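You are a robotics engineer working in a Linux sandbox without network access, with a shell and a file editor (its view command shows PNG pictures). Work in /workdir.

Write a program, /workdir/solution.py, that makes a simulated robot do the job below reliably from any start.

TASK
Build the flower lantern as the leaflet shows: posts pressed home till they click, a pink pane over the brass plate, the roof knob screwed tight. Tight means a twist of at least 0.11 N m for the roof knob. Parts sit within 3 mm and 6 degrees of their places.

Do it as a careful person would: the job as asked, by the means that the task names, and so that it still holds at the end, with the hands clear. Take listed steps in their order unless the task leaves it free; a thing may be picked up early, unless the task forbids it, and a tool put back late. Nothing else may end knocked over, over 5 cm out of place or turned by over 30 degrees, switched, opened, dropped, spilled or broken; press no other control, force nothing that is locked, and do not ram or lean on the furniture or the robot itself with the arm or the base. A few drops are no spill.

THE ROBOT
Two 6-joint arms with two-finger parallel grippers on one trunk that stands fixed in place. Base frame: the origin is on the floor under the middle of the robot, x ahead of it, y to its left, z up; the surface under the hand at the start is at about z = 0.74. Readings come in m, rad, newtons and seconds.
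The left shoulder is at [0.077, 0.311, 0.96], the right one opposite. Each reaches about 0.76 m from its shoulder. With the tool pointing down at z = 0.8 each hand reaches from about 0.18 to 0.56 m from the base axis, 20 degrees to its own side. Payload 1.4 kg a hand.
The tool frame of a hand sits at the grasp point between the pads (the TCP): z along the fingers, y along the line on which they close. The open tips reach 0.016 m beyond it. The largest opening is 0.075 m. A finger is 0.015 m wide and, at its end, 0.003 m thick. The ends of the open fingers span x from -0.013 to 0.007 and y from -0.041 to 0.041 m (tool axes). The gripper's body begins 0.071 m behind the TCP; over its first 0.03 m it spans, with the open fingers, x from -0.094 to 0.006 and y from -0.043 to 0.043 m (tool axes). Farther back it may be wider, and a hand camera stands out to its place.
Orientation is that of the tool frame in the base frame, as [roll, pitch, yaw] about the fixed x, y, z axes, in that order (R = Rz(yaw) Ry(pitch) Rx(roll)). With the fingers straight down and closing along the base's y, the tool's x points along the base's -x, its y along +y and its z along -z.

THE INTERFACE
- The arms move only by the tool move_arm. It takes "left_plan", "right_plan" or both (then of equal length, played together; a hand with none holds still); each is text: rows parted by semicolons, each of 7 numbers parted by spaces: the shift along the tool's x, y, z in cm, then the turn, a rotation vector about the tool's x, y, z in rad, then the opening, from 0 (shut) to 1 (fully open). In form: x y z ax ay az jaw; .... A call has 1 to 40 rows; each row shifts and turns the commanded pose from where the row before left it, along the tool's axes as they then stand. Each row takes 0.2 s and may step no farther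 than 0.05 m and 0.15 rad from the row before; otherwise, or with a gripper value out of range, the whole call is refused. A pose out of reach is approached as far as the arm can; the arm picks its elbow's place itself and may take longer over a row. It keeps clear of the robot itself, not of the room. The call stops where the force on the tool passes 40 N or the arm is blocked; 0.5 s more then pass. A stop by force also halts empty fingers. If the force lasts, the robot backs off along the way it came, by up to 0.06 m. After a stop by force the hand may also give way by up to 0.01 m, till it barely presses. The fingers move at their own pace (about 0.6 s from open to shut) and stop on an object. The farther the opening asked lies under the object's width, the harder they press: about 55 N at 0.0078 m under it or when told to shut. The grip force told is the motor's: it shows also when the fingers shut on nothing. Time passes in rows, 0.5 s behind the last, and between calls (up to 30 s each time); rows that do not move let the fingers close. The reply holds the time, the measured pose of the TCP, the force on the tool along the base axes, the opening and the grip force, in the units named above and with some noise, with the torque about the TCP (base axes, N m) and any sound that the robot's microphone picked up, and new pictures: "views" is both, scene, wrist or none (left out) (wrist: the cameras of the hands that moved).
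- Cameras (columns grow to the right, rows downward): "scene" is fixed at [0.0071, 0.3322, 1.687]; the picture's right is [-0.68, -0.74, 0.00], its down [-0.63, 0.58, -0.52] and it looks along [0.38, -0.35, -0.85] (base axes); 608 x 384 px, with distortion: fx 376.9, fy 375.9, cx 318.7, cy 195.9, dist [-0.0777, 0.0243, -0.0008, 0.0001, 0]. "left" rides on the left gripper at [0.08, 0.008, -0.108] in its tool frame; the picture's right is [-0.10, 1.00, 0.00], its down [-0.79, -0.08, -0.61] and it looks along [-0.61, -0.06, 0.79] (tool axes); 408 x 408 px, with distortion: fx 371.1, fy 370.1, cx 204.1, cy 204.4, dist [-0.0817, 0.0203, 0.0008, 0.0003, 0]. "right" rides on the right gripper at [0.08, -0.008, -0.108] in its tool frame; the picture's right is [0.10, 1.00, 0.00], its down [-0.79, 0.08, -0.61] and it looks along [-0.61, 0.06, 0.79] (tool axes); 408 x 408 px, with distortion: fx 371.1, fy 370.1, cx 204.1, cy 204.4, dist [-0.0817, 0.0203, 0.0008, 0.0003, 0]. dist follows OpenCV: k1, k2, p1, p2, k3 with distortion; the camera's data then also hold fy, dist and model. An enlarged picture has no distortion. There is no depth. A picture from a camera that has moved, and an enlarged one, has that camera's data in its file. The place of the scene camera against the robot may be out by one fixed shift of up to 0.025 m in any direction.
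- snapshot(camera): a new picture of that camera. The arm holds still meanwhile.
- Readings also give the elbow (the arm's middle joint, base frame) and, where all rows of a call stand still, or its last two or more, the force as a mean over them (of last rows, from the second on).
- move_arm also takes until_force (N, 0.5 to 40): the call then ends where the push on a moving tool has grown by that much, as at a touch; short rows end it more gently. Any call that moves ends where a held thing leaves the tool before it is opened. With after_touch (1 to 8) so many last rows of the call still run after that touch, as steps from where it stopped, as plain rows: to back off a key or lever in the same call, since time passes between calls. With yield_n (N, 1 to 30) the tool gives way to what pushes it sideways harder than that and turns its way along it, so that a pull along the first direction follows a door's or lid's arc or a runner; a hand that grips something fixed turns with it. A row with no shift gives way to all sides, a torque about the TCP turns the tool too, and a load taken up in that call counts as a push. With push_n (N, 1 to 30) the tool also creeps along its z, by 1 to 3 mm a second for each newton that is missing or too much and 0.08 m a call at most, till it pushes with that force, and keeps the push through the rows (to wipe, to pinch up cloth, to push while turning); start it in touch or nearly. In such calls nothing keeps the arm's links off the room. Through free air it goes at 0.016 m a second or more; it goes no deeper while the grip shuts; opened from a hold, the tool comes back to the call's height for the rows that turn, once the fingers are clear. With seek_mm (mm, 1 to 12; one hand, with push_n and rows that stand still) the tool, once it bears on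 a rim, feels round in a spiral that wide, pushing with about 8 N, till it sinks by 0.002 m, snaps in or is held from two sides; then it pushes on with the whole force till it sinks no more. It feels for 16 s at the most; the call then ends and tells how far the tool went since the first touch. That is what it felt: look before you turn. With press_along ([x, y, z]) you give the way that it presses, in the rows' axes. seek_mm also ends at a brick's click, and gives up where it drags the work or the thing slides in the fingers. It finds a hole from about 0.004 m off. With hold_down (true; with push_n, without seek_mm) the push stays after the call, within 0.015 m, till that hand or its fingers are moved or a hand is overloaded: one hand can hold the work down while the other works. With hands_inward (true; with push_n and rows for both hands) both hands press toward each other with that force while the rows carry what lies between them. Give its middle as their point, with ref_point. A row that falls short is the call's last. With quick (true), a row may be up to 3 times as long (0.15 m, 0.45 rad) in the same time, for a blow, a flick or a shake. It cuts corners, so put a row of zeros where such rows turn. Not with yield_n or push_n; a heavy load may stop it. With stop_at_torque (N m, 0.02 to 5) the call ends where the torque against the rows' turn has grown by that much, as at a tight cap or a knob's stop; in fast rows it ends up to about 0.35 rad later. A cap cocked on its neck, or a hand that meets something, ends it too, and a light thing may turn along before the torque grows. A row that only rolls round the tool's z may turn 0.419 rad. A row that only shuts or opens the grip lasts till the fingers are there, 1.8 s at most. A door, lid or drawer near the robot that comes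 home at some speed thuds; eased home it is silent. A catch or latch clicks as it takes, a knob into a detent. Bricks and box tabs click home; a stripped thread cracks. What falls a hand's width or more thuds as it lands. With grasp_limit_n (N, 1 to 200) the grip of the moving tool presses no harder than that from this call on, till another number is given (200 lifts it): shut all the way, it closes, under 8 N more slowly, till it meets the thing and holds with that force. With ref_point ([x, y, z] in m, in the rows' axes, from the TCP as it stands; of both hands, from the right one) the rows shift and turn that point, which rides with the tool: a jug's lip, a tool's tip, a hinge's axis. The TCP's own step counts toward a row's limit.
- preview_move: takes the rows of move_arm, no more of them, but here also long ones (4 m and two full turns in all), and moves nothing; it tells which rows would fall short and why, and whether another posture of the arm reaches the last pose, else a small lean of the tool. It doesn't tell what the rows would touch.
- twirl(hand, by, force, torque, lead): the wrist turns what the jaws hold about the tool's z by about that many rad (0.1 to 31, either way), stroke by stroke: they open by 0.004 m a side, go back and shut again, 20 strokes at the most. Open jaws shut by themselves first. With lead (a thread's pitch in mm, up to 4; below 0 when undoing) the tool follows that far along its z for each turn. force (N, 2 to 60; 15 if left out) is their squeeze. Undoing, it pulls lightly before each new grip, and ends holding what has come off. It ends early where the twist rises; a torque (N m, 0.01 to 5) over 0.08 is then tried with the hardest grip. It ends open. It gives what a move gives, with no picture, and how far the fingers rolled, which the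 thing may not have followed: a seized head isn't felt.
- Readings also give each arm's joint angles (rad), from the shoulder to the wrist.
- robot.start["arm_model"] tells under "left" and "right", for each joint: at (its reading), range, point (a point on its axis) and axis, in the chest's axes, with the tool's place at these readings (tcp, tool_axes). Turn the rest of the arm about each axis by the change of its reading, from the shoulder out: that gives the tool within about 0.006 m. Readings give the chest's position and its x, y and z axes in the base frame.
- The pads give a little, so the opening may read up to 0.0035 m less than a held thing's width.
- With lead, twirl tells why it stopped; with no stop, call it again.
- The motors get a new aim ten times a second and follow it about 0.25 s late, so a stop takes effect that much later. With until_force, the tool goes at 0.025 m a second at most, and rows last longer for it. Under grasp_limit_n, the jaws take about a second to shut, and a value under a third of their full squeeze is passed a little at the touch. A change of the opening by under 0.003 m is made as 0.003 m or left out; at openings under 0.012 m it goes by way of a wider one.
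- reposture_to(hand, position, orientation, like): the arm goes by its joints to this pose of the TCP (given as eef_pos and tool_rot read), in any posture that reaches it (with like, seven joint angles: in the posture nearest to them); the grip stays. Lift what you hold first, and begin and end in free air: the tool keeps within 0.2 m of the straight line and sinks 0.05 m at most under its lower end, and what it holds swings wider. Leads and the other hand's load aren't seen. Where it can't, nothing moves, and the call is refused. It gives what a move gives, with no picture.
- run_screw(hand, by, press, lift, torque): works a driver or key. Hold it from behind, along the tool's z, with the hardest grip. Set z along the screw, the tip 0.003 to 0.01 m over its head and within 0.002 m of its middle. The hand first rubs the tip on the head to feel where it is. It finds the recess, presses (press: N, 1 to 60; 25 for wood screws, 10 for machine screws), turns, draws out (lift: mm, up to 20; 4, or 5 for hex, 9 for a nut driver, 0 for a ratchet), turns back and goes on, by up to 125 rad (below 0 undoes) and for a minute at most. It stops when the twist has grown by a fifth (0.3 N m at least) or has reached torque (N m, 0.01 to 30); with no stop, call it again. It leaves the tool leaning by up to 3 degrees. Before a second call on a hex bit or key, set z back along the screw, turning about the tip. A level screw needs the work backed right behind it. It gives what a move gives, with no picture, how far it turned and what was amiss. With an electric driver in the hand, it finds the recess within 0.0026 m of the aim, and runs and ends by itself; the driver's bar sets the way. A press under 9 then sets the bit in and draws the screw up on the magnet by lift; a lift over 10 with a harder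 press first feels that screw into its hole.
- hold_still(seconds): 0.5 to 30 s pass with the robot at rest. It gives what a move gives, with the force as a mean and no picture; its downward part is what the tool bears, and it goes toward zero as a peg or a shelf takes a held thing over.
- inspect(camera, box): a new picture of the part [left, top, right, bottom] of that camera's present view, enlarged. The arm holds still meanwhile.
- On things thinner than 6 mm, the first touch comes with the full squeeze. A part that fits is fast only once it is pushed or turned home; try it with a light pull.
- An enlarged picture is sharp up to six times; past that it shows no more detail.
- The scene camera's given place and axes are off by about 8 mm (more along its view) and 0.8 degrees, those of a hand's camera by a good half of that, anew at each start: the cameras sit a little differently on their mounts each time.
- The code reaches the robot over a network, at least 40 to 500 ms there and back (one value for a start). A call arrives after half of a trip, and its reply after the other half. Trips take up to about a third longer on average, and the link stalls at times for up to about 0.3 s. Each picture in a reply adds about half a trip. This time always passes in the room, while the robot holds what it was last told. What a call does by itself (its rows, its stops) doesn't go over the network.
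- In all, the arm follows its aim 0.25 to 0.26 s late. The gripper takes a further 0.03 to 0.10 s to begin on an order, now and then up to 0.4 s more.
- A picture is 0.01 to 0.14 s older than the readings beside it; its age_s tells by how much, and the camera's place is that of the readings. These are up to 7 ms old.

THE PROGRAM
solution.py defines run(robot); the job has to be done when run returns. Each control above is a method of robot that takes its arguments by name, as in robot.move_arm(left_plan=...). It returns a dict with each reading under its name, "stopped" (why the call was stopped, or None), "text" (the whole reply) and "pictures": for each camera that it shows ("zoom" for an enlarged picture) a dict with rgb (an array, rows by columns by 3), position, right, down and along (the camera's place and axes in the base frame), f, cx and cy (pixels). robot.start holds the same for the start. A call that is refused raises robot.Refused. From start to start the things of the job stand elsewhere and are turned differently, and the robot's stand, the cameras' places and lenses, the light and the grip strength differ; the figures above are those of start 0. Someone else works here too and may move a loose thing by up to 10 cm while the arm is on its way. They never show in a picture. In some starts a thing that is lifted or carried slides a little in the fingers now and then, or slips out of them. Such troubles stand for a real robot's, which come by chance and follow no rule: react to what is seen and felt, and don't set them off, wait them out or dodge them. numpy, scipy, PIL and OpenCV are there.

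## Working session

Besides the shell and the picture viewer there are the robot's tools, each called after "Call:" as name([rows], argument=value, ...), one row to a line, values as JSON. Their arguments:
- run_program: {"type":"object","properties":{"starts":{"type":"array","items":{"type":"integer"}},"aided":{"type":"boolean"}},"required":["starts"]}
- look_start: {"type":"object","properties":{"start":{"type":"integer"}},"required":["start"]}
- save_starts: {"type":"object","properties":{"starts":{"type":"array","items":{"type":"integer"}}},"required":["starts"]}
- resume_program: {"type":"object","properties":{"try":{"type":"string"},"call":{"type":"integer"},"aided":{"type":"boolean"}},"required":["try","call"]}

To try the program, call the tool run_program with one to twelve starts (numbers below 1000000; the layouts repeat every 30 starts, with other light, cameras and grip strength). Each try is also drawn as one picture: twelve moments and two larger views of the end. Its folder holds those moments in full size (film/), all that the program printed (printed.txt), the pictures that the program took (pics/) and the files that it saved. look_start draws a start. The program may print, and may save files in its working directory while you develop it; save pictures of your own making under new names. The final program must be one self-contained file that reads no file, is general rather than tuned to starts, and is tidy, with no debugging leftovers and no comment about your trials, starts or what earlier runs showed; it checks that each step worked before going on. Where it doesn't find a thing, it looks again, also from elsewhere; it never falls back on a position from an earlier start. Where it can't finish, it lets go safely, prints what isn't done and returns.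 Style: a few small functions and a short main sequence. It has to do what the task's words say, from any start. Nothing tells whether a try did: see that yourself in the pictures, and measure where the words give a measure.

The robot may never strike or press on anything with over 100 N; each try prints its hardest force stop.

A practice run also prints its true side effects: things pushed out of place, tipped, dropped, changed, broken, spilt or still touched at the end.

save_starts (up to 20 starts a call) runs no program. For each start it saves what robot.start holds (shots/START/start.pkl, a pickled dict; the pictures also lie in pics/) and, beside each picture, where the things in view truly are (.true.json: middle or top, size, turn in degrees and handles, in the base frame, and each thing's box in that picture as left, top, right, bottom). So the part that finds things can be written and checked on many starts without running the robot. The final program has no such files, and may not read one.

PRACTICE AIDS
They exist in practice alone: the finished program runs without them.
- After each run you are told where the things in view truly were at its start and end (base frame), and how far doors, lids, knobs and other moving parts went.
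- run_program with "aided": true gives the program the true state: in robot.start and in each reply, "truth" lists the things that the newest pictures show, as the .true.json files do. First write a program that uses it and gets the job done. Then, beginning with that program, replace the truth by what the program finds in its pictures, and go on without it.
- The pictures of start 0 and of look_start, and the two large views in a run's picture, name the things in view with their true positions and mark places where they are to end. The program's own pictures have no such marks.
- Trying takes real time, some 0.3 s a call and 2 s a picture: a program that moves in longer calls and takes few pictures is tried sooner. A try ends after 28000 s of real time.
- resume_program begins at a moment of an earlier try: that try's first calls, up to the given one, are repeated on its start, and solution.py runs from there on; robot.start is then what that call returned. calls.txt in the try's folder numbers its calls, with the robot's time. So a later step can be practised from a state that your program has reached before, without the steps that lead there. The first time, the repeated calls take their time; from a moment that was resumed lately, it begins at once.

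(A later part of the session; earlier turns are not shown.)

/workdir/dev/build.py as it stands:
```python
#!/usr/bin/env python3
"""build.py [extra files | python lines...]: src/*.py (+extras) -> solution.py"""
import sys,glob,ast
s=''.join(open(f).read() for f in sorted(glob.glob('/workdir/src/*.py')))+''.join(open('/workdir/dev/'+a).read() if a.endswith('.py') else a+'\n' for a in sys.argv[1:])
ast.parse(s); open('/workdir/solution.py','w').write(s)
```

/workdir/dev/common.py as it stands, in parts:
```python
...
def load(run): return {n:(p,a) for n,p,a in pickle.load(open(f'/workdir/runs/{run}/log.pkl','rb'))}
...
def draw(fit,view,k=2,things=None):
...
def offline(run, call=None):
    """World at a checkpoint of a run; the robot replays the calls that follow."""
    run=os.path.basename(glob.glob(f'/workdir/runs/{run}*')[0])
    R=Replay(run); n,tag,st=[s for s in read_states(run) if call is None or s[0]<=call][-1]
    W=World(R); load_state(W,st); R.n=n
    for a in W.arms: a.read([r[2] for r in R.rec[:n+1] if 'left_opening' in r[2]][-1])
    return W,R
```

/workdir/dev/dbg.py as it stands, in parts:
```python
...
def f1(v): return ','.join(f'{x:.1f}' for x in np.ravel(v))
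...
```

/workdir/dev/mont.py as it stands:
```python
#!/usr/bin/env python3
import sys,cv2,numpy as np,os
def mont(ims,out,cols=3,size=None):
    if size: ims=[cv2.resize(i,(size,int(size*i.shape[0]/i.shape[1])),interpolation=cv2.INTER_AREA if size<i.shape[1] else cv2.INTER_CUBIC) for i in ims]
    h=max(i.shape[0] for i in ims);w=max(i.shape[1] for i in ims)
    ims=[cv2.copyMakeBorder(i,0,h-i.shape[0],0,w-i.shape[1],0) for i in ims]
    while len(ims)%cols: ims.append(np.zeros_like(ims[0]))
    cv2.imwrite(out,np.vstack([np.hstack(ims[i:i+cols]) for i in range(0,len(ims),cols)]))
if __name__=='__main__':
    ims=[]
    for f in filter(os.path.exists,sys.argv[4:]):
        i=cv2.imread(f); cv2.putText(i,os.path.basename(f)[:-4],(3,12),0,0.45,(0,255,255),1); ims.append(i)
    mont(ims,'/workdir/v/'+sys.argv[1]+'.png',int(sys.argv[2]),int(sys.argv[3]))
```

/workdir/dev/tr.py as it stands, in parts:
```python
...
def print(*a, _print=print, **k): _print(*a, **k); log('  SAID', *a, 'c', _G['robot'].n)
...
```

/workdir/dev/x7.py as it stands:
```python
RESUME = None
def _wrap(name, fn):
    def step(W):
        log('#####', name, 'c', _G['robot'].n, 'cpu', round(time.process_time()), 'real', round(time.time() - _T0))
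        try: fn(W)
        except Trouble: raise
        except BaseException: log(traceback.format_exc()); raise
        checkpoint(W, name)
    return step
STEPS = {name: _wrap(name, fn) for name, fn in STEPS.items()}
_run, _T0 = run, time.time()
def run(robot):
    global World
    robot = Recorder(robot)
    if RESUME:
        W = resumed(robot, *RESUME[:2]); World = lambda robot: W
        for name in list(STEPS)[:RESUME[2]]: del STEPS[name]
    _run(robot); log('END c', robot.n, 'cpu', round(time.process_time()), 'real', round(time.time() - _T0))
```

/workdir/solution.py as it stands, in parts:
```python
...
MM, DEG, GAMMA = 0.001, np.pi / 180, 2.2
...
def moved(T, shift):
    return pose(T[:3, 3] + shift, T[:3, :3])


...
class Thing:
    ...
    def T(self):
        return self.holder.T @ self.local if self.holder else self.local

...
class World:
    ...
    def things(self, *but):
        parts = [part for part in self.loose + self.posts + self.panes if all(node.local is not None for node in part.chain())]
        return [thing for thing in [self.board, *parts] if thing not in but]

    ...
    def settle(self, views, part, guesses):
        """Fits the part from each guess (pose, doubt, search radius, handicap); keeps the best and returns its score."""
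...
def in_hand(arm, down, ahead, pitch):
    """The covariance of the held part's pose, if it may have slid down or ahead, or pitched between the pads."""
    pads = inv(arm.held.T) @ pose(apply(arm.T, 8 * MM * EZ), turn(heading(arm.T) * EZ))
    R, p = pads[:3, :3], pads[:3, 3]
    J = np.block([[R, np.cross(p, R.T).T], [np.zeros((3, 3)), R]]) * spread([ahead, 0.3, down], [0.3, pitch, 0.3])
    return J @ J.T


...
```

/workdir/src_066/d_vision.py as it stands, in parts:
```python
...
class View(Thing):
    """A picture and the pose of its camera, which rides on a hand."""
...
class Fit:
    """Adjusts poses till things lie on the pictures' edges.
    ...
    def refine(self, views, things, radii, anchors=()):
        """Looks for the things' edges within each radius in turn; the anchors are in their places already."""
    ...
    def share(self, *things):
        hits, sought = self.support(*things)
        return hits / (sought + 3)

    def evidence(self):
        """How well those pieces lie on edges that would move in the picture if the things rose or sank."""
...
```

View /workdir/v/b.png

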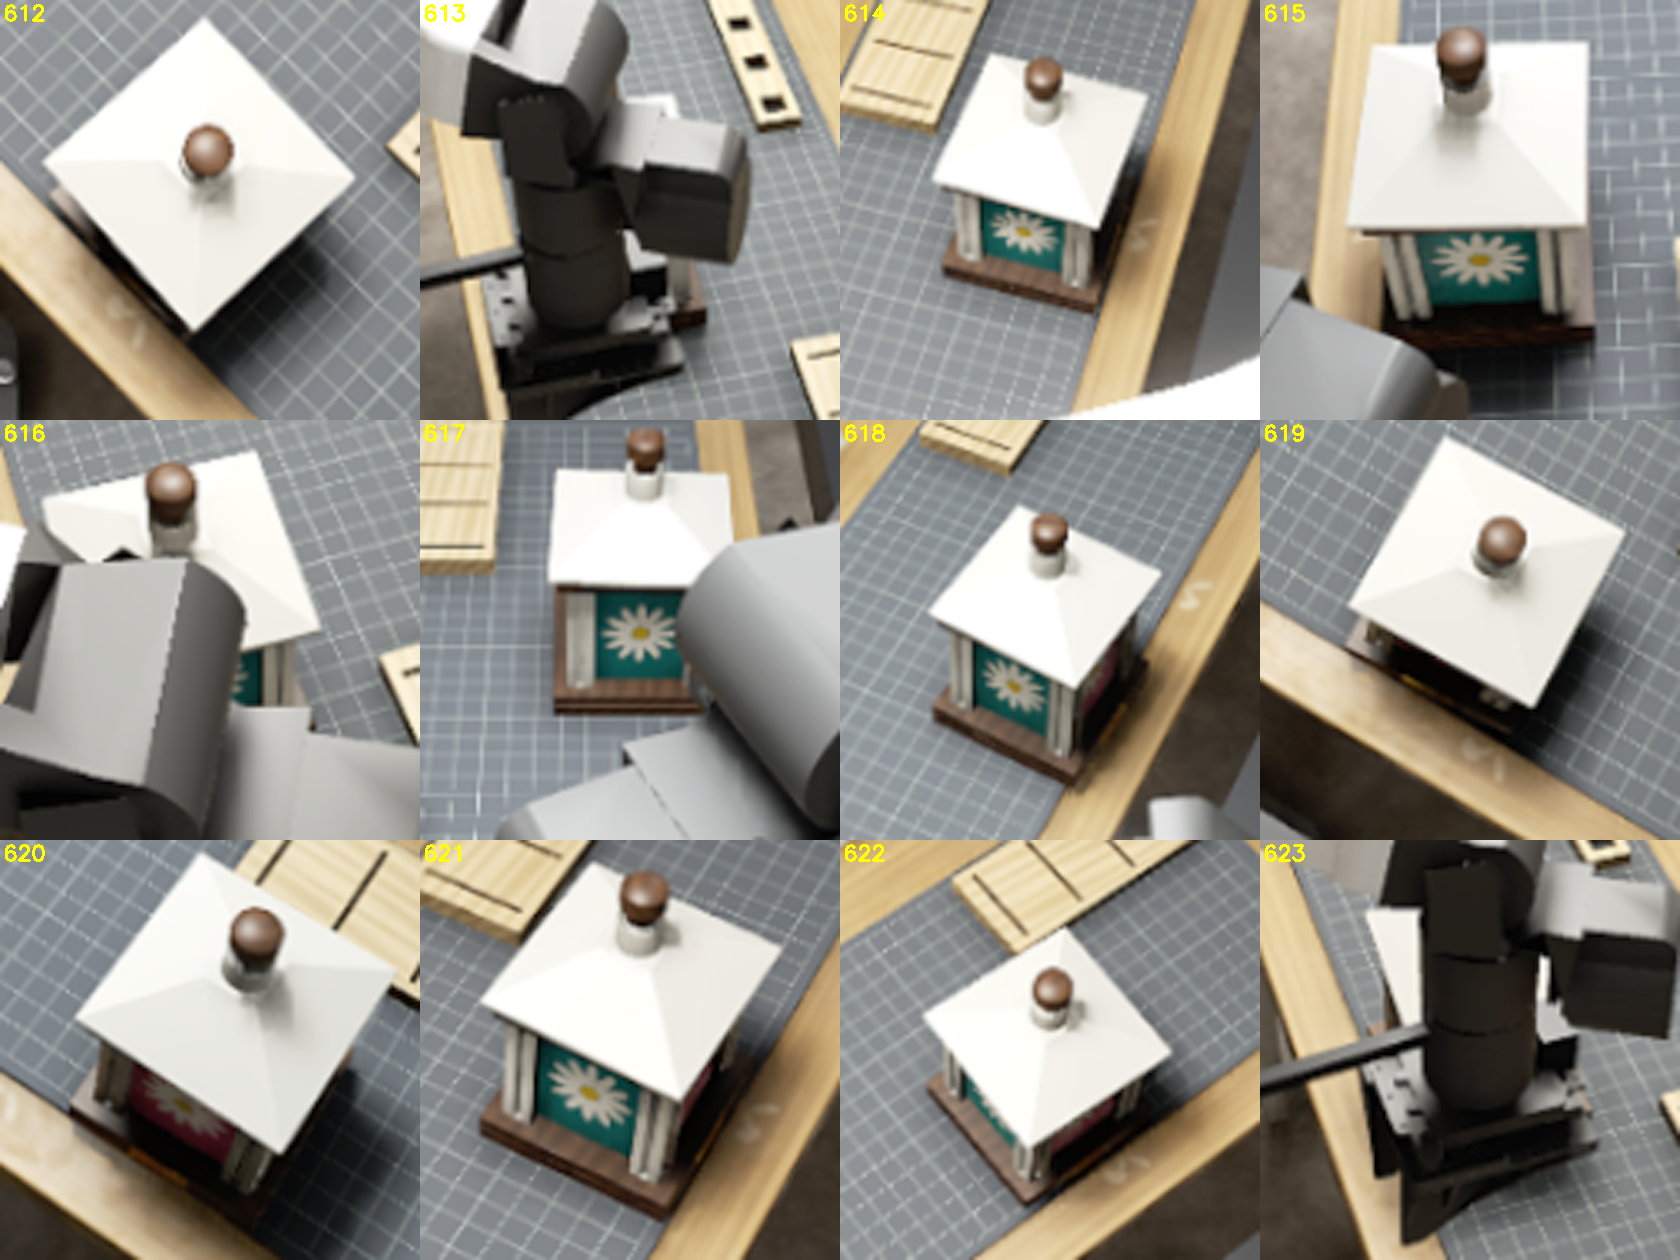

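View /workdir/runs/066_start619/film.png

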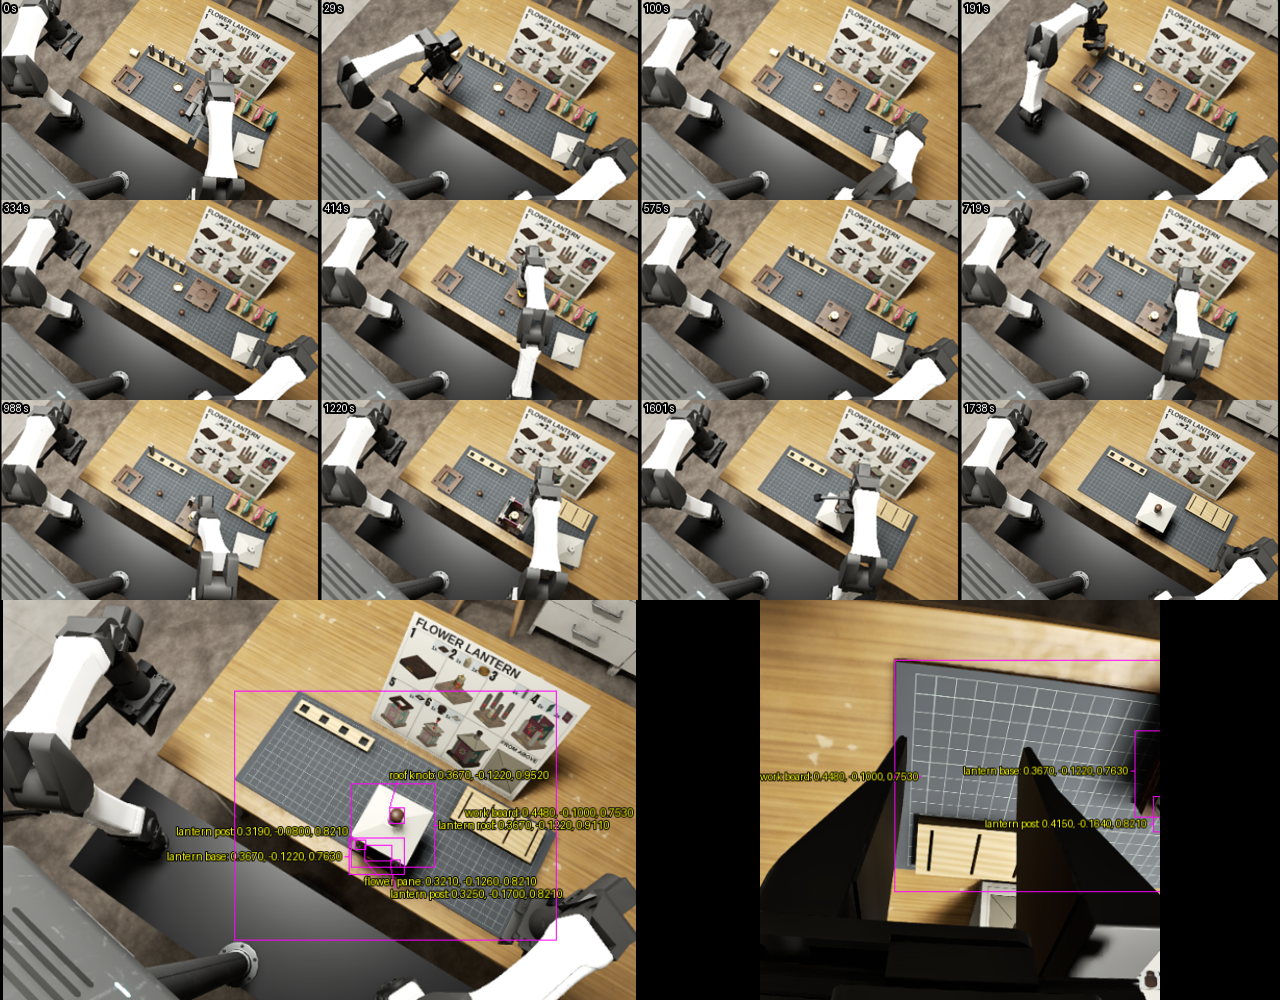

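```bash
cd /workdir/runs/066_start619; python3 - <<'E'
import glob,os,re
calls=[l.split() for l in open('calls.txt') if l[0].isdigit()]
pics=sorted((f for f in os.listdir('pics') if f.endswith('png') and not f.startswith('000')),key=lambda f:int(f.split('_')[0]))
snaps=[c for c in calls if c[3] in('snapshot','inspect')]
print(len(pics),len(snaps))
print(' '.join(f'{p[:-4]}@c{c[0]}/{float(c[1]):.0f}s' for p,c in zip(pics,snaps) if 520<float(c[1])<1120 or float(c[1])>1380))
E
head -3 calls.txt
```

```text
303 303
230_right@c202/524s 234_right@c206/528s 236_right@c208/530s 238_right@c210/537s 245_right@c216/542s 246_zoom@c217/543s 250_right@c221/548s 254_left@c225/558s 256_left@c227/562s 258_left@c229/568s 262_right@c232/578s 269_right@c239/586s 271_right@c241/589s 273_right@c243/594s 275_right@c245/601s 278_right@c247/611s 282_right@c251/616s 284_right@c253/617s 286_right@c255/618s 288_right@c257/620s 290_right@c259/623s 294_right@c263/627s 295_zoom@c264/627s 299_right@c268/631s 300_zoom@c269/631s 304_right@c273/636s 309_left@c277/647s 311_left@c279/650s 313_left@c281/656s 316_right@c284/666s 326_right@c293/682s 328_right@c295/685s 330_right@c297/689s 332_right@c299/696s 334_right@c301/707s 339_right@c306/712s 341_right@c308/713s 343_right@c310/714s 345_right@c312/716s 348_right@c314/719s 351_right@c317/722s 352_zoom@c318/722s 356_right@c322/725s 357_zoom@c323/726s 361_right@c327/731s 365_left@c331/741s 367_left@c333/745s 369_left@c335/750s 373_right@c338/760s 382_right@c347/776s 384_right@c349/779s 386_right@c351/784s 388_right@c353/791s 391_right@c355/801s 395_right@c359/806s 397_right@c361/807s 399_right@c363/808s 401_right@c365/810s 403_right@c367/813s 407_right@c371/816s 408_zoom@c372/817s 412_right@c376/820s 413_zoom@c377/821s 417_right@c381/826s 422_right@c386/831s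 424_right@c388/834s 428_right@c392/839s 434_right@c397/845s 437_left@c400/854s 441_left@c404/858s 443_left@c406/859s 445_left@c408/865s 455_left@c418/875s 456_zoom@c419/875s 463_left@c426/882s 464_zoom@c427/882s 469_left@c432/886s 470_zoom@c433/887s 475_left@c437/890s 476_zoom@c438/891s 479_left@c441/894s 484_left@c446/900s 487_right@c449/910s 492_right@c454/915s 500_right@c462/926s 503_left@c465/935s 508_left@c469/939s 510_left@c471/941s 512_left@c473/948s 517_left@c478/952s 518_zoom@c479/952s 523_left@c484/957s 524_zoom@c485/957s 528_left@c489/961s 529_zoom@c490/961s 537_left@c498/969s 538_zoom@c499/969s 540_left@c501/971s 544_left@c505/976s 547_right@c508/985s 552_right@c512/990s 559_right@c519/999s 562_left@c522/1007s 566_left@c526/1011s 568_left@c528/1013s 570_left@c530/1019s 573_left@c533/1021s 574_zoom@c534/1022s 577_left@c537/1026s 583_left@c543/1032s 587_right@c546/1042s 592_right@c551/1047s 598_right@c557/1054s 600_right@c559/1059s 607_right@c566/1066s 609_right@c568/1068s 611_right@c570/1074s 615_right@c574/1078s 616_zoom@c575/1078s 617_zoom@c576/1078s 622_right@c581/1083s 623_zoom@c582/1084s 624_zoom@c583/1084s 627_right@c586/1088s 631_right@c590/1092s 635_right@c594/1095s 639_right@c597/1098s 644_right@c602/1104s 646_right@c604/1110s 651_right@c609/1115s 653_right@c611/1117s 872_right@c826/1393s 876_right@c830/1400s 878_right@c832/1404s 880_right@c834/1409s 882_right@c836/1413s 884_right@c838/1417s 886_right@c840/1421s 888_right@c842/1428s 890_right@c844/1432s 893_right@c846/1436s 895_right@c848/1442s 897_right@c850/1446s 899_right@c852/1450s 901_right@c854/1457s 903_right@c856/1461s 905_right@c858/1465s 907_right@c860/1499s 911_right@c864/1503s 916_right@c868/1522s 924_right@c876/1545s 931_right@c883/1567s 937_right@c889/1588s 945_right@c896/1611s 953_right@c904/1635s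 960_right@c911/1656s 967_right@c918/1679s 975_right@c925/1701s 982_right@c932/1718s 989_right@c939/1728s
1 1.3 s move_arm
2 3.9 s move_arm
3 6.9 s move_arm
```

```bash
cd /workdir/runs/066_start619/pics; python3 /workdir/dev/mont.py a 6 330 262_right.png 269_right.png 271_right.png 273_right.png 275_right.png 278_right.png 282_right.png 284_right.png 286_right.png 290_right.png 294_right.png 295_zoom.png 299_right.png 300_zoom.png 304_right.png 309_left.png 316_right.png 326_right.png 334_right.png 339_right.png 343_right.png 348_right.png 356_right.png 361_right.png; sed -n 228,345p ../calls.txt | tr '\n' ';' | sed 's/ s move_arm/m/g; s/ s snapshot/S/g; s/ s inspect/I/g'
```

```text
228 567.4m;229 567.5S;230 574.6m;231 577.7m;232 577.8S;233 579.2m;234 580.1m;235 582.1m;236 583.1m;237 584.1m;238 586.3m;239 586.4S;240 589.3m;241 589.3S;242 594.0m;243 594.1S;244 600.9m;245 600.9S;246 611.2m;247 611.3S;248 613.6m;249 614.6m;250 615.6m;251 615.6S;252 617.0m;253 617.0S;254 618.3m;255 618.4S;256 619.8m;257 619.9S;258 623.1m;259 623.2S;260 624.6m;261 625.5m;262 626.5m;263 626.6S;264 627.0I;265 628.4m;266 629.4m;267 630.5m;268 630.6S;269 631.0I;270 633.0m;271 634.6m;272 636.2m;273 636.2S;274 638.0m;275 641.8m;276 646.6m;277 646.6S;278 650.1m;279 650.1S;280 655.6m;281 655.7S;282 662.7m;283 665.6m;284 665.7S;285 667.1m;286 669.3m;287 671.1m;288 673.6m;289 677.6m;290 678.6m;291 679.6m;292 681.6m;293 681.7S;294 684.6m;295 684.7S;296 689.3m;297 689.4S;298 696.1m;299 696.2S;300 706.5m;301 706.6S;302 708.8m;303 709.8m;304 710.8m;305 711.7m;306 711.8S;307 713.1m;308 713.2S;309 714.4m;310 714.5S;311 715.7m;312 715.7S;313 719.0m;314 719.1S;315 720.4m;316 721.4m;317 721.5S;318 721.9I;319 723.3m;320 724.2m;321 725.2m;322 725.3S;323 725.8I;324 727.8m;325 729.4m;326 730.9m;327 731.0S;328 732.8m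;329 736.5m;330 741.3m;331 741.4S;332 744.8m;333 744.9S;334 750.3m;335 750.4S;336 757.4m;337 760.2m;338 760.3S;339 761.6m;340 763.6m;341 765.5m;342 768.3m;343 772.4m;344 773.4m;345 774.2m;
```

View /workdir/v/a.png

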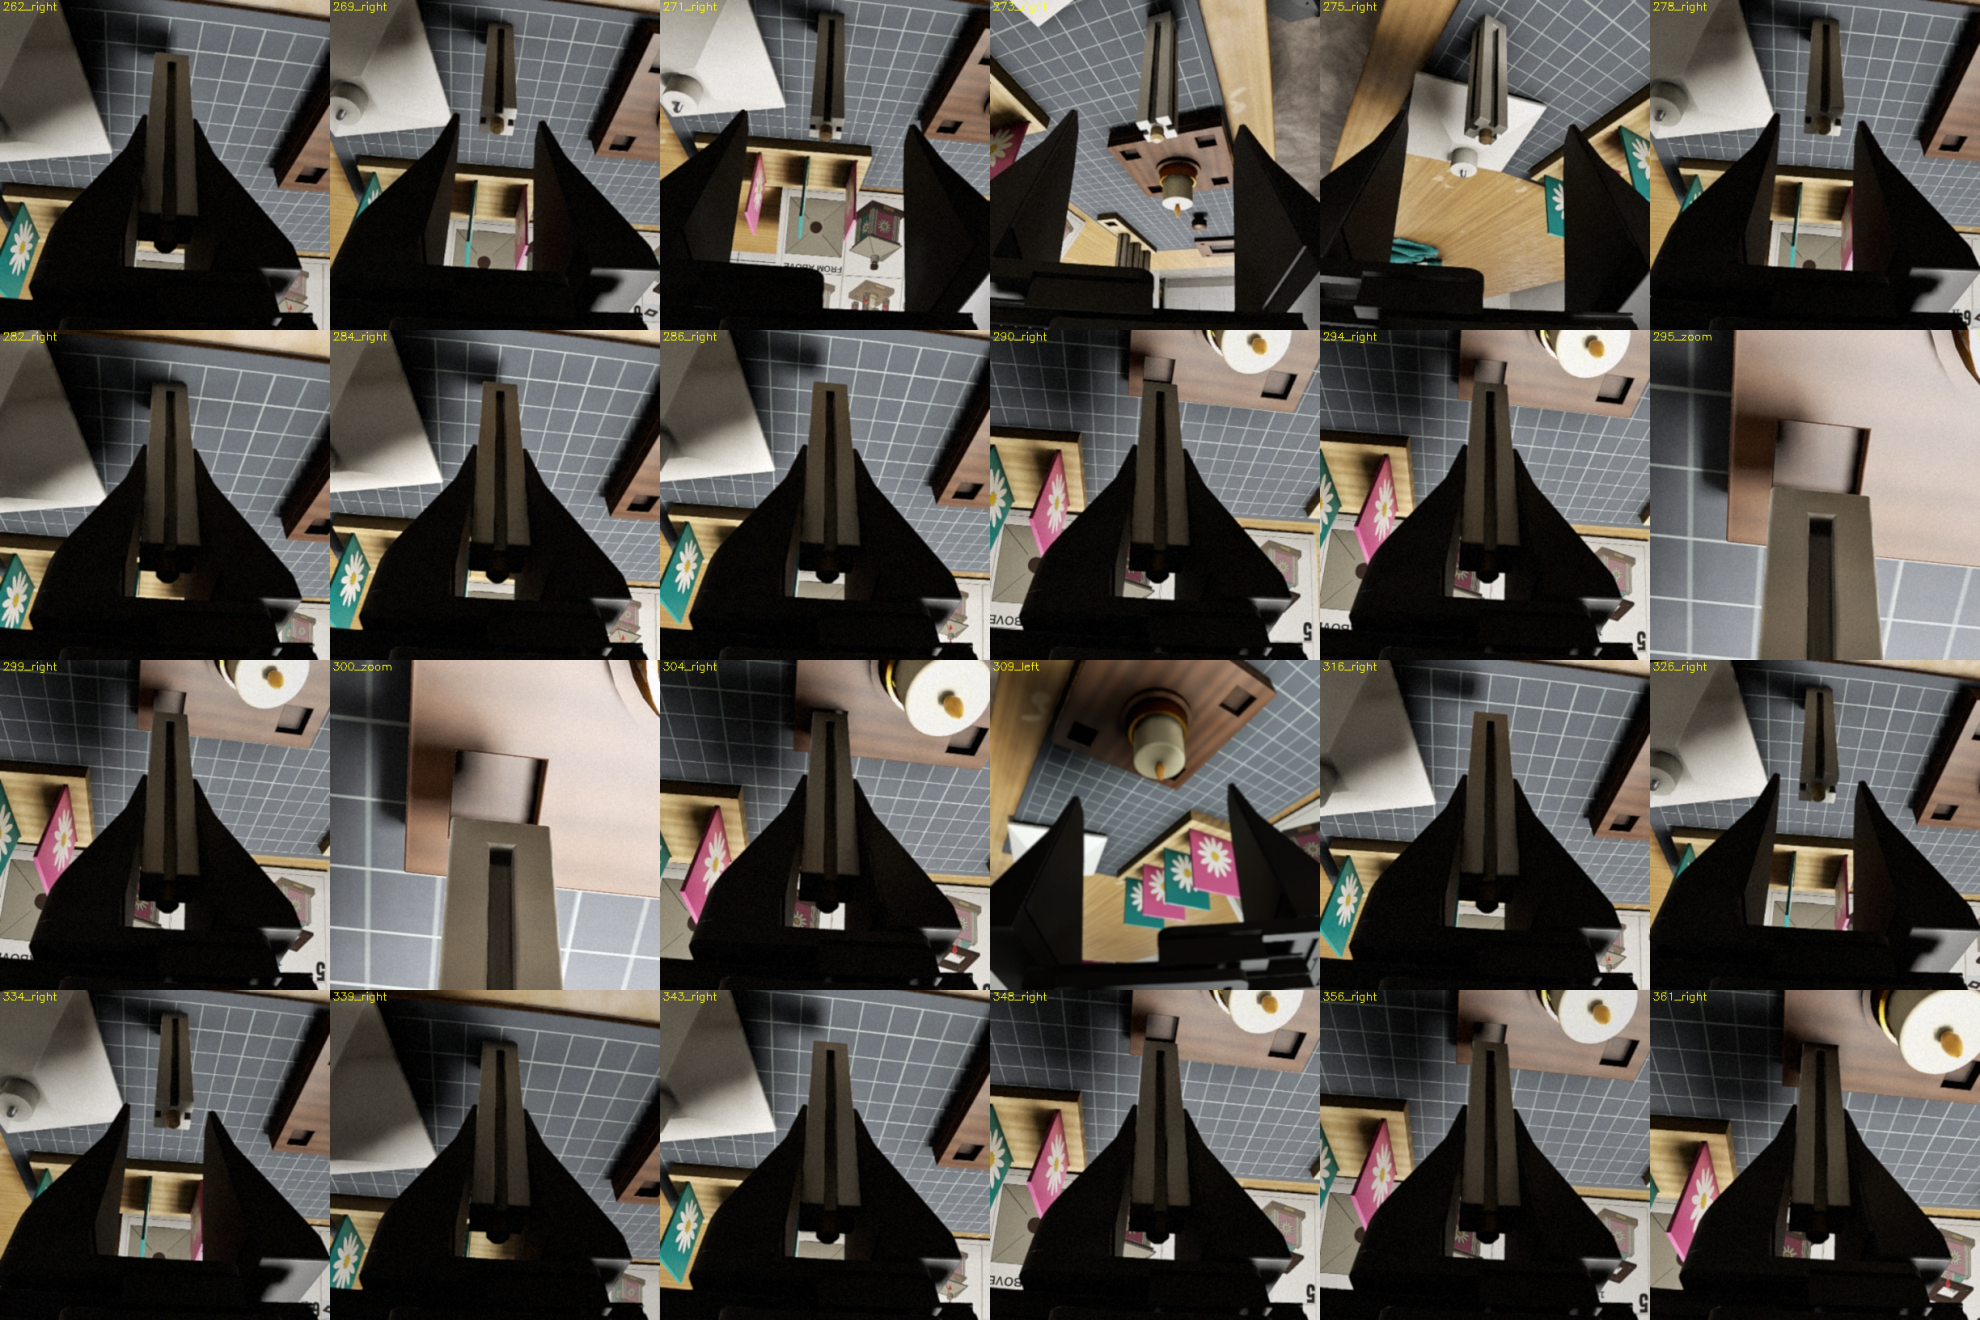

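```bash
cd /workdir/dev; ./build.py dbg.py tr.py x7.py; grep -n "follow_hold" tr.py dbg.py
```

```text
tr.py:17:traced('follow_hold', _fh2, _fh)
```

Call:
run_program(starts=[619], aided=true)

```text
start 619: the program ran to its end; ended at 1467 s after 782 calls; force stops 0; side effects: none; picture: runs/067_start619/film.png
truly, at the start (base frame, m): candle cup middle [0.465, 0.02, 0.758], turned 1.0 degrees; battery candle middle [0.513, 0.324, 0.758], turned -179.0 degrees; flower pane middle [0.536, -0.252, 0.797], turned 0.0 degrees; flower pane middle [0.536, -0.312, 0.797], turned 0.0 degrees; flower pane middle [0.536, -0.432, 0.797], turned 0.0 degrees; flower pane middle [0.536, -0.372, 0.797], turned 0.0 degrees; top frame middle [0.37, 0.263, 0.753], turned 176.0 degrees; lantern roof middle [0.372, -0.416, 0.783], turned -167.0 degrees; lantern post middle [0.553, 0.23, 0.807], turned -90.0 degrees; lantern post middle [0.553, 0.17, 0.807], turned -90.0 degrees; lantern post middle [0.553, 0.11, 0.807], turned -90.0 degrees; lantern post middle [0.553, 0.05, 0.807], turned -90.0 degrees; roof knob middle [0.363, -0.062, 0.762], turned 83.0 degrees; work board middle [0.448, -0.1, 0.753], turned -90.0 degrees; lantern base middle [0.493, -0.1, 0.763], turned -90.0 degrees
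truly, at the end (base frame, m): flower pane middle [0.413, -0.122, 0.821], turned 91.0 degrees; flower pane middle [0.369, -0.167, 0.821], turned 1.0 degrees; flower pane middle [0.322, -0.123, 0.821], turned 91.0 degrees; top frame middle [0.368, -0.123, 0.878], turned -180.0 degrees; lantern roof middle [0.368, -0.123, 0.911], turned 179.0 degrees; lantern post middle [0.322, -0.078, 0.821], turned -179.0 degrees; lantern post middle [0.324, -0.168, 0.821], turned -179.0 degrees; lantern post middle [0.412, -0.077, 0.821], turned -180.0 degrees; lantern post middle [0.414, -0.167, 0.821], turned 91.0 degrees; roof knob middle [0.368, -0.123, 0.952], turned -113.0 degrees; lantern base middle [0.368, -0.123, 0.763], turned -89.0 degrees; work board middle [0.448, -0.1, 0.753], turned -90.0 degrees
Trying again, as the left arm found no free way.
The lantern is built.
```

```bash
cd /workdir; cp solution_066.py solution.py; cd dev; ./sm 067_start619; awk '/== post/{n++} n>=1' ../runs/067_start619/log.txt | cut -c1-190 | head -90
```

```text
#finding c0 
  located base lead 1.00 1.00 14 0,0,11.9 lean .1 yaw 0
  located roof lead .35 1.05 14 -121.2,-315.9,31.2 lean .1 yaw 13.3
  located roof lead .37 1.07 17 -121.0,-315.9,30.8 lean .1 yaw 13.3
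  located frame lead .71 1.41 17 -123.1,363.2,5.2 lean .4 yaw -4.1
  located frame lead .68 1.38 20 -123.1,363.0,5.5 lean .1 yaw -4.1
  located candle lead .29 .04 20 19.6,415.5,10.6 lean 90.3 yaw 90.2
  located candle lead .17 .02 23 20.0,415.7,10.0 lean 90.1 yaw 92.8
  located cup lead .71 .26 23 -28.0,120.3,8.7 lean 1.4 yaw 0
  located knob lead .55 .02 23 -128.0,40.6,14.4 lean 1.3 yaw 0
  located knob lead .83 .35 26 -130.1,38.0,13.6 lean .7 yaw 0
  located candle lead .25 .08 35 20.0,415.7,10.0 lean 90.3 yaw 92.4
  located candle lead .20 .06 38 20.0,415.7,10.0 lean 90.2 yaw 93.0
#cup c90 [r10.0] cup;[l*50.0][r10.0] cand;
#setting c166 [l10.0][r10.0] base;
#posts c202 [l*30.0][r10.0] post;[r15.0](snap)[l20.0]
    c305 {'push_n': 5, 'seek_mm': 4} the left tool went since the first touch: [-.0001, -.0001, -.0001] post;[r15.0](snap)[l20.0]
  SAID Trying again, as the left arm found no free way. c 337
#posts c337  post; post;[l*19.3][r10.0] post;[r15.0](snap)[l10.0](snap) post;
#panes c426 [r10.0] pane;[r10.0] pane;[r10.0] pane;[r10.0] pane;
#frame c603 [l20.0] fram;[r10.0] roof;
#knob c670 [r0]
    c768 {'stop_at_torque': .14} stopped in row 19 (right hand): the torque grew by the amount asked
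    c776 {'stop_at_torque': .21} stopped in row 9 (right hand): the torque grew by the amount asked
  SAID The lantern is built. c 780
END c 782 cpu 1207 real 2695
== post c 202 t 543.4
  chose left REST tilt 30.0 -4.5,0.0,73.4 headings -0.0,-90.0
  n0204 pick l board 82/88  0.4,-1.0,-0.4,0.2,0.0,0.1
  settled post 0.87 -0.2,0.2,-0.0,0.1,-0.1,0.5
  n0210 pick l board 74/78  -0.4,0.7,0.2,-0.1,-0.1,-0.0
  SHIFTED -0.9,-0.2,0.1,-0.2,0.3,0.0
  picked True 0.0193 -1.2,0.0,0.8,-0.5,-0.9,0.2
  n0215 watch l board 214/235  -0.0,0.2,-0.2,-0.1,0.0,-0.1 | base 74/76 0.0,-0.2,-0.0,0.0,0.0,0.1 | post 67/100 -0.0,0.0,0.0,0.0,0.0,0.0
  pushed 5 0.7,-0.2,-0.1,0.1,-0.1,0.1 -0.2,1.5,5.9
  sunk 0.7,-0.2,-0.1,0.1,-0.1,0.1 -0.2,1.5,5.9
  n0221 release l board 286/331  -0.4,-0.1,0.4,0.0,0.0,0.1 | base 116/124 -0.1,0.1,0.0,-0.0,0.0,-0.2
  settled post 0.83 -0.1,0.1,-0.4,-0.1,0.2,-0.0
  chose right  tilt 10.0 1.6,0.0,73.0 headings 90.1,-0.3
  n0223 pick r board 116/117  -0.0,-0.0,0.1,-0.0,-0.0,-0.1
  settled post 0.88 1.3,0.2,-0.1,0.0,-0.1,0.6
  n0229 pick r board 74/74  0.9,-1.0,0.2,0.1,0.1,0.1
  picked True 0.0193 1.0,0.1,2.2,-0.2,0.0,0.2
  n0234 watch r board 158/158  0.3,-0.5,-0.3,0.0,0.1,0.1 | base 60/64 -0.3,0.1,-0.0,-0.0,0.0,0.0 | post 68/110 -0.0,-0.0,0.0,-0.0,0.0,-0.1
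  n0239 watch r board 142/149  0.1,-0.1,-0.1,-0.0,0.0,-0.0 | base 74/86 0.1,-0.1,-0.0,-0.0,0.0,0.2 | post 85/144 0.0,-0.1,-0.0,-0.1,-0.0,-0.1
  settled base 0.85 -0.0,-0.0,-0.0,-0.0,0.0,0.0
  aligned 0.4,-0.3,12.4,-0.0,-0.1,-0.1 -2.4,-1.6,-0.7
  pushed 5 0.2,-0.1,4.3,-0.0,-0.1,-0.1 -2.3,-0.6,1.2
  pushed 5 0.6,-0.3,0.9,-0.0,-0.1,-0.1 2.4,1.1,8.5
  n0243 watch r board 129/129  -0.2,0.0,-0.5,-0.0,-0.1,-0.0 | base 44/55 -0.0,0.0,-0.0,-0.0,0.0,-0.1 | post 58/104 -0.0,0.1,-0.0,0.0,0.0,-0.1
  entered 0.3,-0.2,1.3,0.1,0.0,-0.1 2.4,1.1,8.5
  sunk 0.3,-0.2,1.3,0.1,0.0,-0.1 2.4,1.1,8.5
  n0248 release r board 248/253  0.3,-0.5,0.1,0.1,0.1,0.1 | base 65/72 -0.0,-0.0,-0.0,-0.0,-0.0,-0.0
  settled post 0.95 -0.5,0.2,-1.0,-0.1,-0.1,-0.2
  FINAL post -0.5,-0.3,1.0,-0.0,-0.0,-0.3
  chose right  tilt 15.0 2.3,-0.0,59.3 headings -0.5,-0.2
  n0249 pick r board 247/255  0.1,0.0,-0.5,-0.0,0.0,0.1
  settled post 0.93 0.4,0.0,-0.1,0.1,-0.3,-0.0
  n0255 pick r board 123/124  0.4,0.8,0.0,-0.1,0.1,-0.1
  picked True 0.0193 0.0,0.1,0.2,-0.1,0.4,-0.4
  pushed 8 0.6,-0.3,-0.3,0.1,-0.1,-0.3 1.1,0.6,11.1
    c258 move_arm {'push_n': 12} heard: snap
  pushed 12 0.8,-0.0,-1.6,0.1,-0.2,-0.3 -2.3,-1.0,13.8
  n0263 release r board 243/250  0.1,-0.4,0.1,0.0,0.1,0.2 | base 62/72 -0.2,0.2,0.0,-0.0,0.0,-0.0
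  settled post 0.90 -0.6,0.3,0.8,-0.1,-0.2,-179.9
== post c 263 t 634.1
  chose left  tilt 20.0 -3.1,0.0,73.4 headings -0.0,-90.2
  n0265 pick l board 99/105  -0.1,-0.4,-0.3,0.0,-0.1,0.0
  settled post 0.87 0.9,0.1,0.0,0.1,-0.5,-0.0
  n0269 pick l board 83/96  0.4,-0.3,0.2,0.0,0.1,-0.0
  SHIFTED -2.0,0.3,0.2,0.2,0.5,0.0
  picked True 0.0193 0.7,0.1,2.1,0.2,-0.1,-0.0
  SHIFTED 0.3,-0.0,-0.8,-0.1,0.3,0.0
  n0274 watch l board 143/145  -0.2,-0.2,-0.1,-0.0,0.1,0.1 | base 116/160 0.4,0.1,-0.0,-0.0,0.0,-0.0 | post 76/106 -0.0,-0.0,0.0,-0.0,0.0,0.0
  n0280 watch l board 135/139  0.3,-0.6,0.6,0.0,0.1,0.0 | base 146/212 -0.2,-0.2,-0.0,0.0,0.0,-0.0 | post 103/134 0.1,0.1,0.0,0.1,-0.0,0.0
  settled base 0.69 -0.0,0.0,-0.0,0.0,0.0,0.0
  n0287 watch l board 136/137  -0.2,-0.1,0.1,-0.0,-0.0,0.0 | base 134/208 0.0,-0.1,0.0,-0.0,-0.0,0.0 | post 98/134 0.0,0.1,0.0,0.1,-0.0,0.0
  settled base 0.66 0.0,-0.0,0.0,-0.0,-0.0,0.0
  aligned 0.3,-0.1,12.4,-0.2,0.1,-0.1 -0.9,0.2,-0.1
  pushed 5 -1.0,-1.9,8.7,-0.5,0.2,-0.0 4.3,-3.7,5.6
  n0290 watch l board 132/133  -0.1,0.3,-0.5,-0.1,0.0,0.0 | base 107/153 0.3,0.2,-0.0,-0.0,0.0,0.1 | post 74/106 0.0,-0.0,0.0,-0.0,-0.0,0.0
  n0296 watch l board 139/142  1.0,0.2,0.2,-0.0,0.2,-0.1 | base 134/211 -0.4,-0.2,0.0,0.0,0.0,-0.1 | post 100/134 0.1,0.1,-0.0,0.0,-0.0,0.0
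  settled base 0.65 0.0,-0.0,-0.0,0.0,0.0,0.0
  n0303 watch l board 136/138  0.2,0.1,0.2,-0.0,0.1,-0.0 | base 139/210 0.1,0.0,-0.0,-0.0,-0.0,-0.0 | post 99/134 0.0,0.2,0.0,0.1,-0.0,0.0
  settled base 0.66 -0.0,0.0,-0.0,-0.0,-0.0,-0.0
  aligned -0.6,0.0,12.0,-0.0,0.0,0.1 1.6,-2.4,0.1
    c305 move_arm {'push_n': 5, 'seek_mm': 4} the left tool went since the first touch: [-0.0001, -0.0001, -0.0001]
  pushed 5 0.6,-0.4,-0.2,0.5,-0.4,-0.7 5.5,-4.6,6.8
  n0306 watch l board 128/131  0.3,0.9,-0.8,-0.2,-0.0,-0.1 | base 97/146 0.4,0.0,-0.0,0.0,0.0,0.1 | post 63/99 0.0,-0.0,0.0,-0.0,-0.0,0.0
  entered 0.3,0.2,0.5,0.6,-0.5,-0.6 5.5,-4.6,6.8
  sunk 0.3,0.2,0.5,0.6,-0.5,-0.6 5.5,-4.6,6.8
  n0311 release l board 183/195  -0.2,-0.9,1.0,0.1,0.1,0.1 | base 130/193 -0.1,0.1,0.0,-0.0,-0.0,0.0
  settled post 0.86 0.9,-0.3,-0.1,-0.6,0.5,-0.6
  FINAL post 1.3,-0.0,0.7,0.0,0.0,-1.0
  chose right  tilt 15.0 -0.0,-2.3,59.3 headings -1.2,-0.2
  n0313 pick r board 237/244  0.8,0.6,-0.2,-0.1,0.1,-0.2
  settled post 0.92 -0.7,0.9,0.1,0.3,-0.0,-0.1
  n0319 pick r board 137/141  0.3,-0.0,0.2,0.1,0.1,0.0
  picked True 0.0193 0.5,0.0,0.8,0.4,-0.1,-0.2
  pushed 8 0.4,0.3,-0.9,-0.1,0.2,-1.1 1.2,1.7,9.4
    c322 move_arm {'push_n': 12} heard: snap
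  pushed 12 0.4,-0.2,-2.3,-0.1,0.2,-1.1 0.7,0.6,12.6
  n0327 release r board 232/238  0.2,-0.6,0.5,0.1,0.1,0.1 | base 37/51 -0.2,-0.4,-0.0,-0.0,-0.0,-0.1
  settled post 0.88 -0.0,-0.6,1.2,-0.4,-0.1,90.9
== post c 327 t 731.3
  chose left  tilt 20.0 -3.1,0.0,73.4 headings -0.0,-90.3
  n0329 pick l board 100/106  -0.2,0.4,-0.3,-0.0,-0.0,-0.1
  settled post 0.91 -0.4,-0.2,0.2,0.1,-0.0,-0.3
  n0334 pick l board 82/95  0.6,-1.0,0.1,0.1,0.1,0.1
  picked True 0.0193 1.1,0.2,1.7,0.6,0.7,-0.1
  SAID Trying again, as the left arm found no free way. c 337
##### posts c 337 cpu 1141 real 1729
== post c 337 t 747.4
  FINAL post 0.1,0.1,0.2,-0.0,0.0,-0.0
== post c 337 t 747.4
  FINAL post 0.0,0.2,0.0,0.0,0.0,-0.1
```

```bash
cd /workdir/dev; cmp ../solution.py ../solution_066.py && echo "clean file in place"; grep -n "def evidence" -B1 -A14 ../src/d_vision.py; grep -n "def share" -A8 ../src/d_vision.py; cat > t92.py <<'E'
"""the slide check on pictures of a clean run, with the hold known from a traced run of the same start"""
from common import *
from PIL import Image
W,R=offline('067_start619',234); arm=W.arms[1]; part=arm.held; print(R.n,part.name,f1(part.local[:3,3]/MM))
base=part.local
def pic(n):
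    p=json.load(open(f'/workdir/runs/066_start619/pics/{n}.json')); p['rgb']=np.array(Image.open(f'/workdir/runs/066_start619/pics/{n}.png').convert('RGB')); return p
ims=[]
for n in ('282_right','284_right','286_right','290_right','343_right'):
    view=View(pic(n),arm.mount,arm); part.local=base
    W.settle([view],part,[(moved(base,-s*MM*arm.T[2,:3]),in_hand(arm,.7,1.5,1),8,0) for s in (-2,0,2)]); before=part.local
    out=[]
    for slide in np.arange(-3,19,1.5):
        part.local=before; play=in_hand(arm,1,1.2,.6); part.local=moved(before,-slide*MM*arm.T[2,:3])
        fit=Fit({part:play},W.things()).refine([view],[part],(6,2.5))
        out.append(f'{slide:.0f}:{fit.evidence():.1f}/{fit.share(part):.2f}')
        if slide in (0,15) and n in ('284_right','290_right'): ims.append(draw(fit,view,3)[0:1000,300:1000])
    print(n,f1((before[:3,3]-base[:3,3])/MM),' '.join(out))
mont(ims,'/workdir/v/a.png',4,480)
E
timeout 300 python3 t92.py
```

```text
clean file in place
188-
189:    def evidence(self):
190-        """How well those pieces lie on edges that would move in the picture if the things rose or sank."""
191-        total = 0
192-        for edges in self.edges:
193-            rows, _, votes = edges.equations(1.6)
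194-            crowd = (np.linalg.norm(edges.origin - edges.origin[:, None], axis=2) < 5) @ edges.weight
195-            total += np.minimum(1, 2 * MM * np.abs(rows[:, 2])) / np.maximum(crowd, 1) @ (votes - 0.3 * edges.weight)
196-        return total
185:    def share(self, *things):
186-        hits, sought = self.support(*things)
187-        return hits / (sought + 3)
188-
189-    def evidence(self):
190-        """How well those pieces lie on edges that would move in the picture if the things rose or sank."""
191-        total = 0
192-        for edges in self.edges:
193-            rows, _, votes = edges.equations(1.6)
234 post 10.2,-0.3,69.7
282_right -0.9,-0.1,-1.5 -3:-1.4/0.61 -2:-1.6/0.59 0:-1.8/0.62 2:-3.1/0.58 3:0.9/0.63 4:0.8/0.59 6:-0.3/0.55 8:-1.5/0.50 9:-1.6/0.54 10:-3.2/0.50 12:-1.4/0.53 14:-1.9/0.50 15:-1.0/0.58 16:-1.4/0.61 18:-2.7/0.57
284_right 0.8,-0.2,1.7 -3:-0.3/0.49 -2:6.5/0.66 0:6.2/0.65 2:5.3/0.66 3:-1.0/0.50 4:0.6/0.51 6:1.1/0.49 8:0.2/0.54 9:0.8/0.49 10:0.4/0.54 12:-1.8/0.62 14:-1.2/0.57 15:-3.1/0.61 16:-2.1/0.61 18:-1.8/0.60
286_right 0.8,-0.2,1.8 -3:-7.5/0.49 -2:7.4/0.67 0:7.2/0.68 2:6.5/0.63 3:-2.6/0.52 4:-3.5/0.53 6:-3.7/0.54 8:-4.0/0.53 9:-3.2/0.54 10:-5.2/0.47 12:-0.8/0.56 14:-0.9/0.59 15:-3.1/0.62 16:-2.9/0.57 18:-1.6/0.60
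290_right 0.7,-0.3,1.7 -3:-5.0/0.49 -2:6.5/0.66 0:6.6/0.68 2:5.9/0.67 3:-3.3/0.48 4:-0.1/0.53 6:-2.4/0.50 8:-1.3/0.49 9:-1.2/0.51 10:-3.3/0.47 12:-0.4/0.52 14:-0.0/0.56 15:-2.6/0.57 16:-2.6/0.53 18:-2.6/0.57
343_right 1.4,-0.1,1.2 -3:-5.3/0.53 -2:6.2/0.64 0:4.9/0.62 2:2.6/0.61 3:-1.3/0.55 4:-4.3/0.56 6:-4.3/0.55 8:-4.2/0.50 9:-3.6/0.50 10:-4.4/0.54 12:-1.1/0.59 14:-0.5/0.63 15:-1.9/0.64 16:-1.7/0.63 18:-3.2/0.60
```

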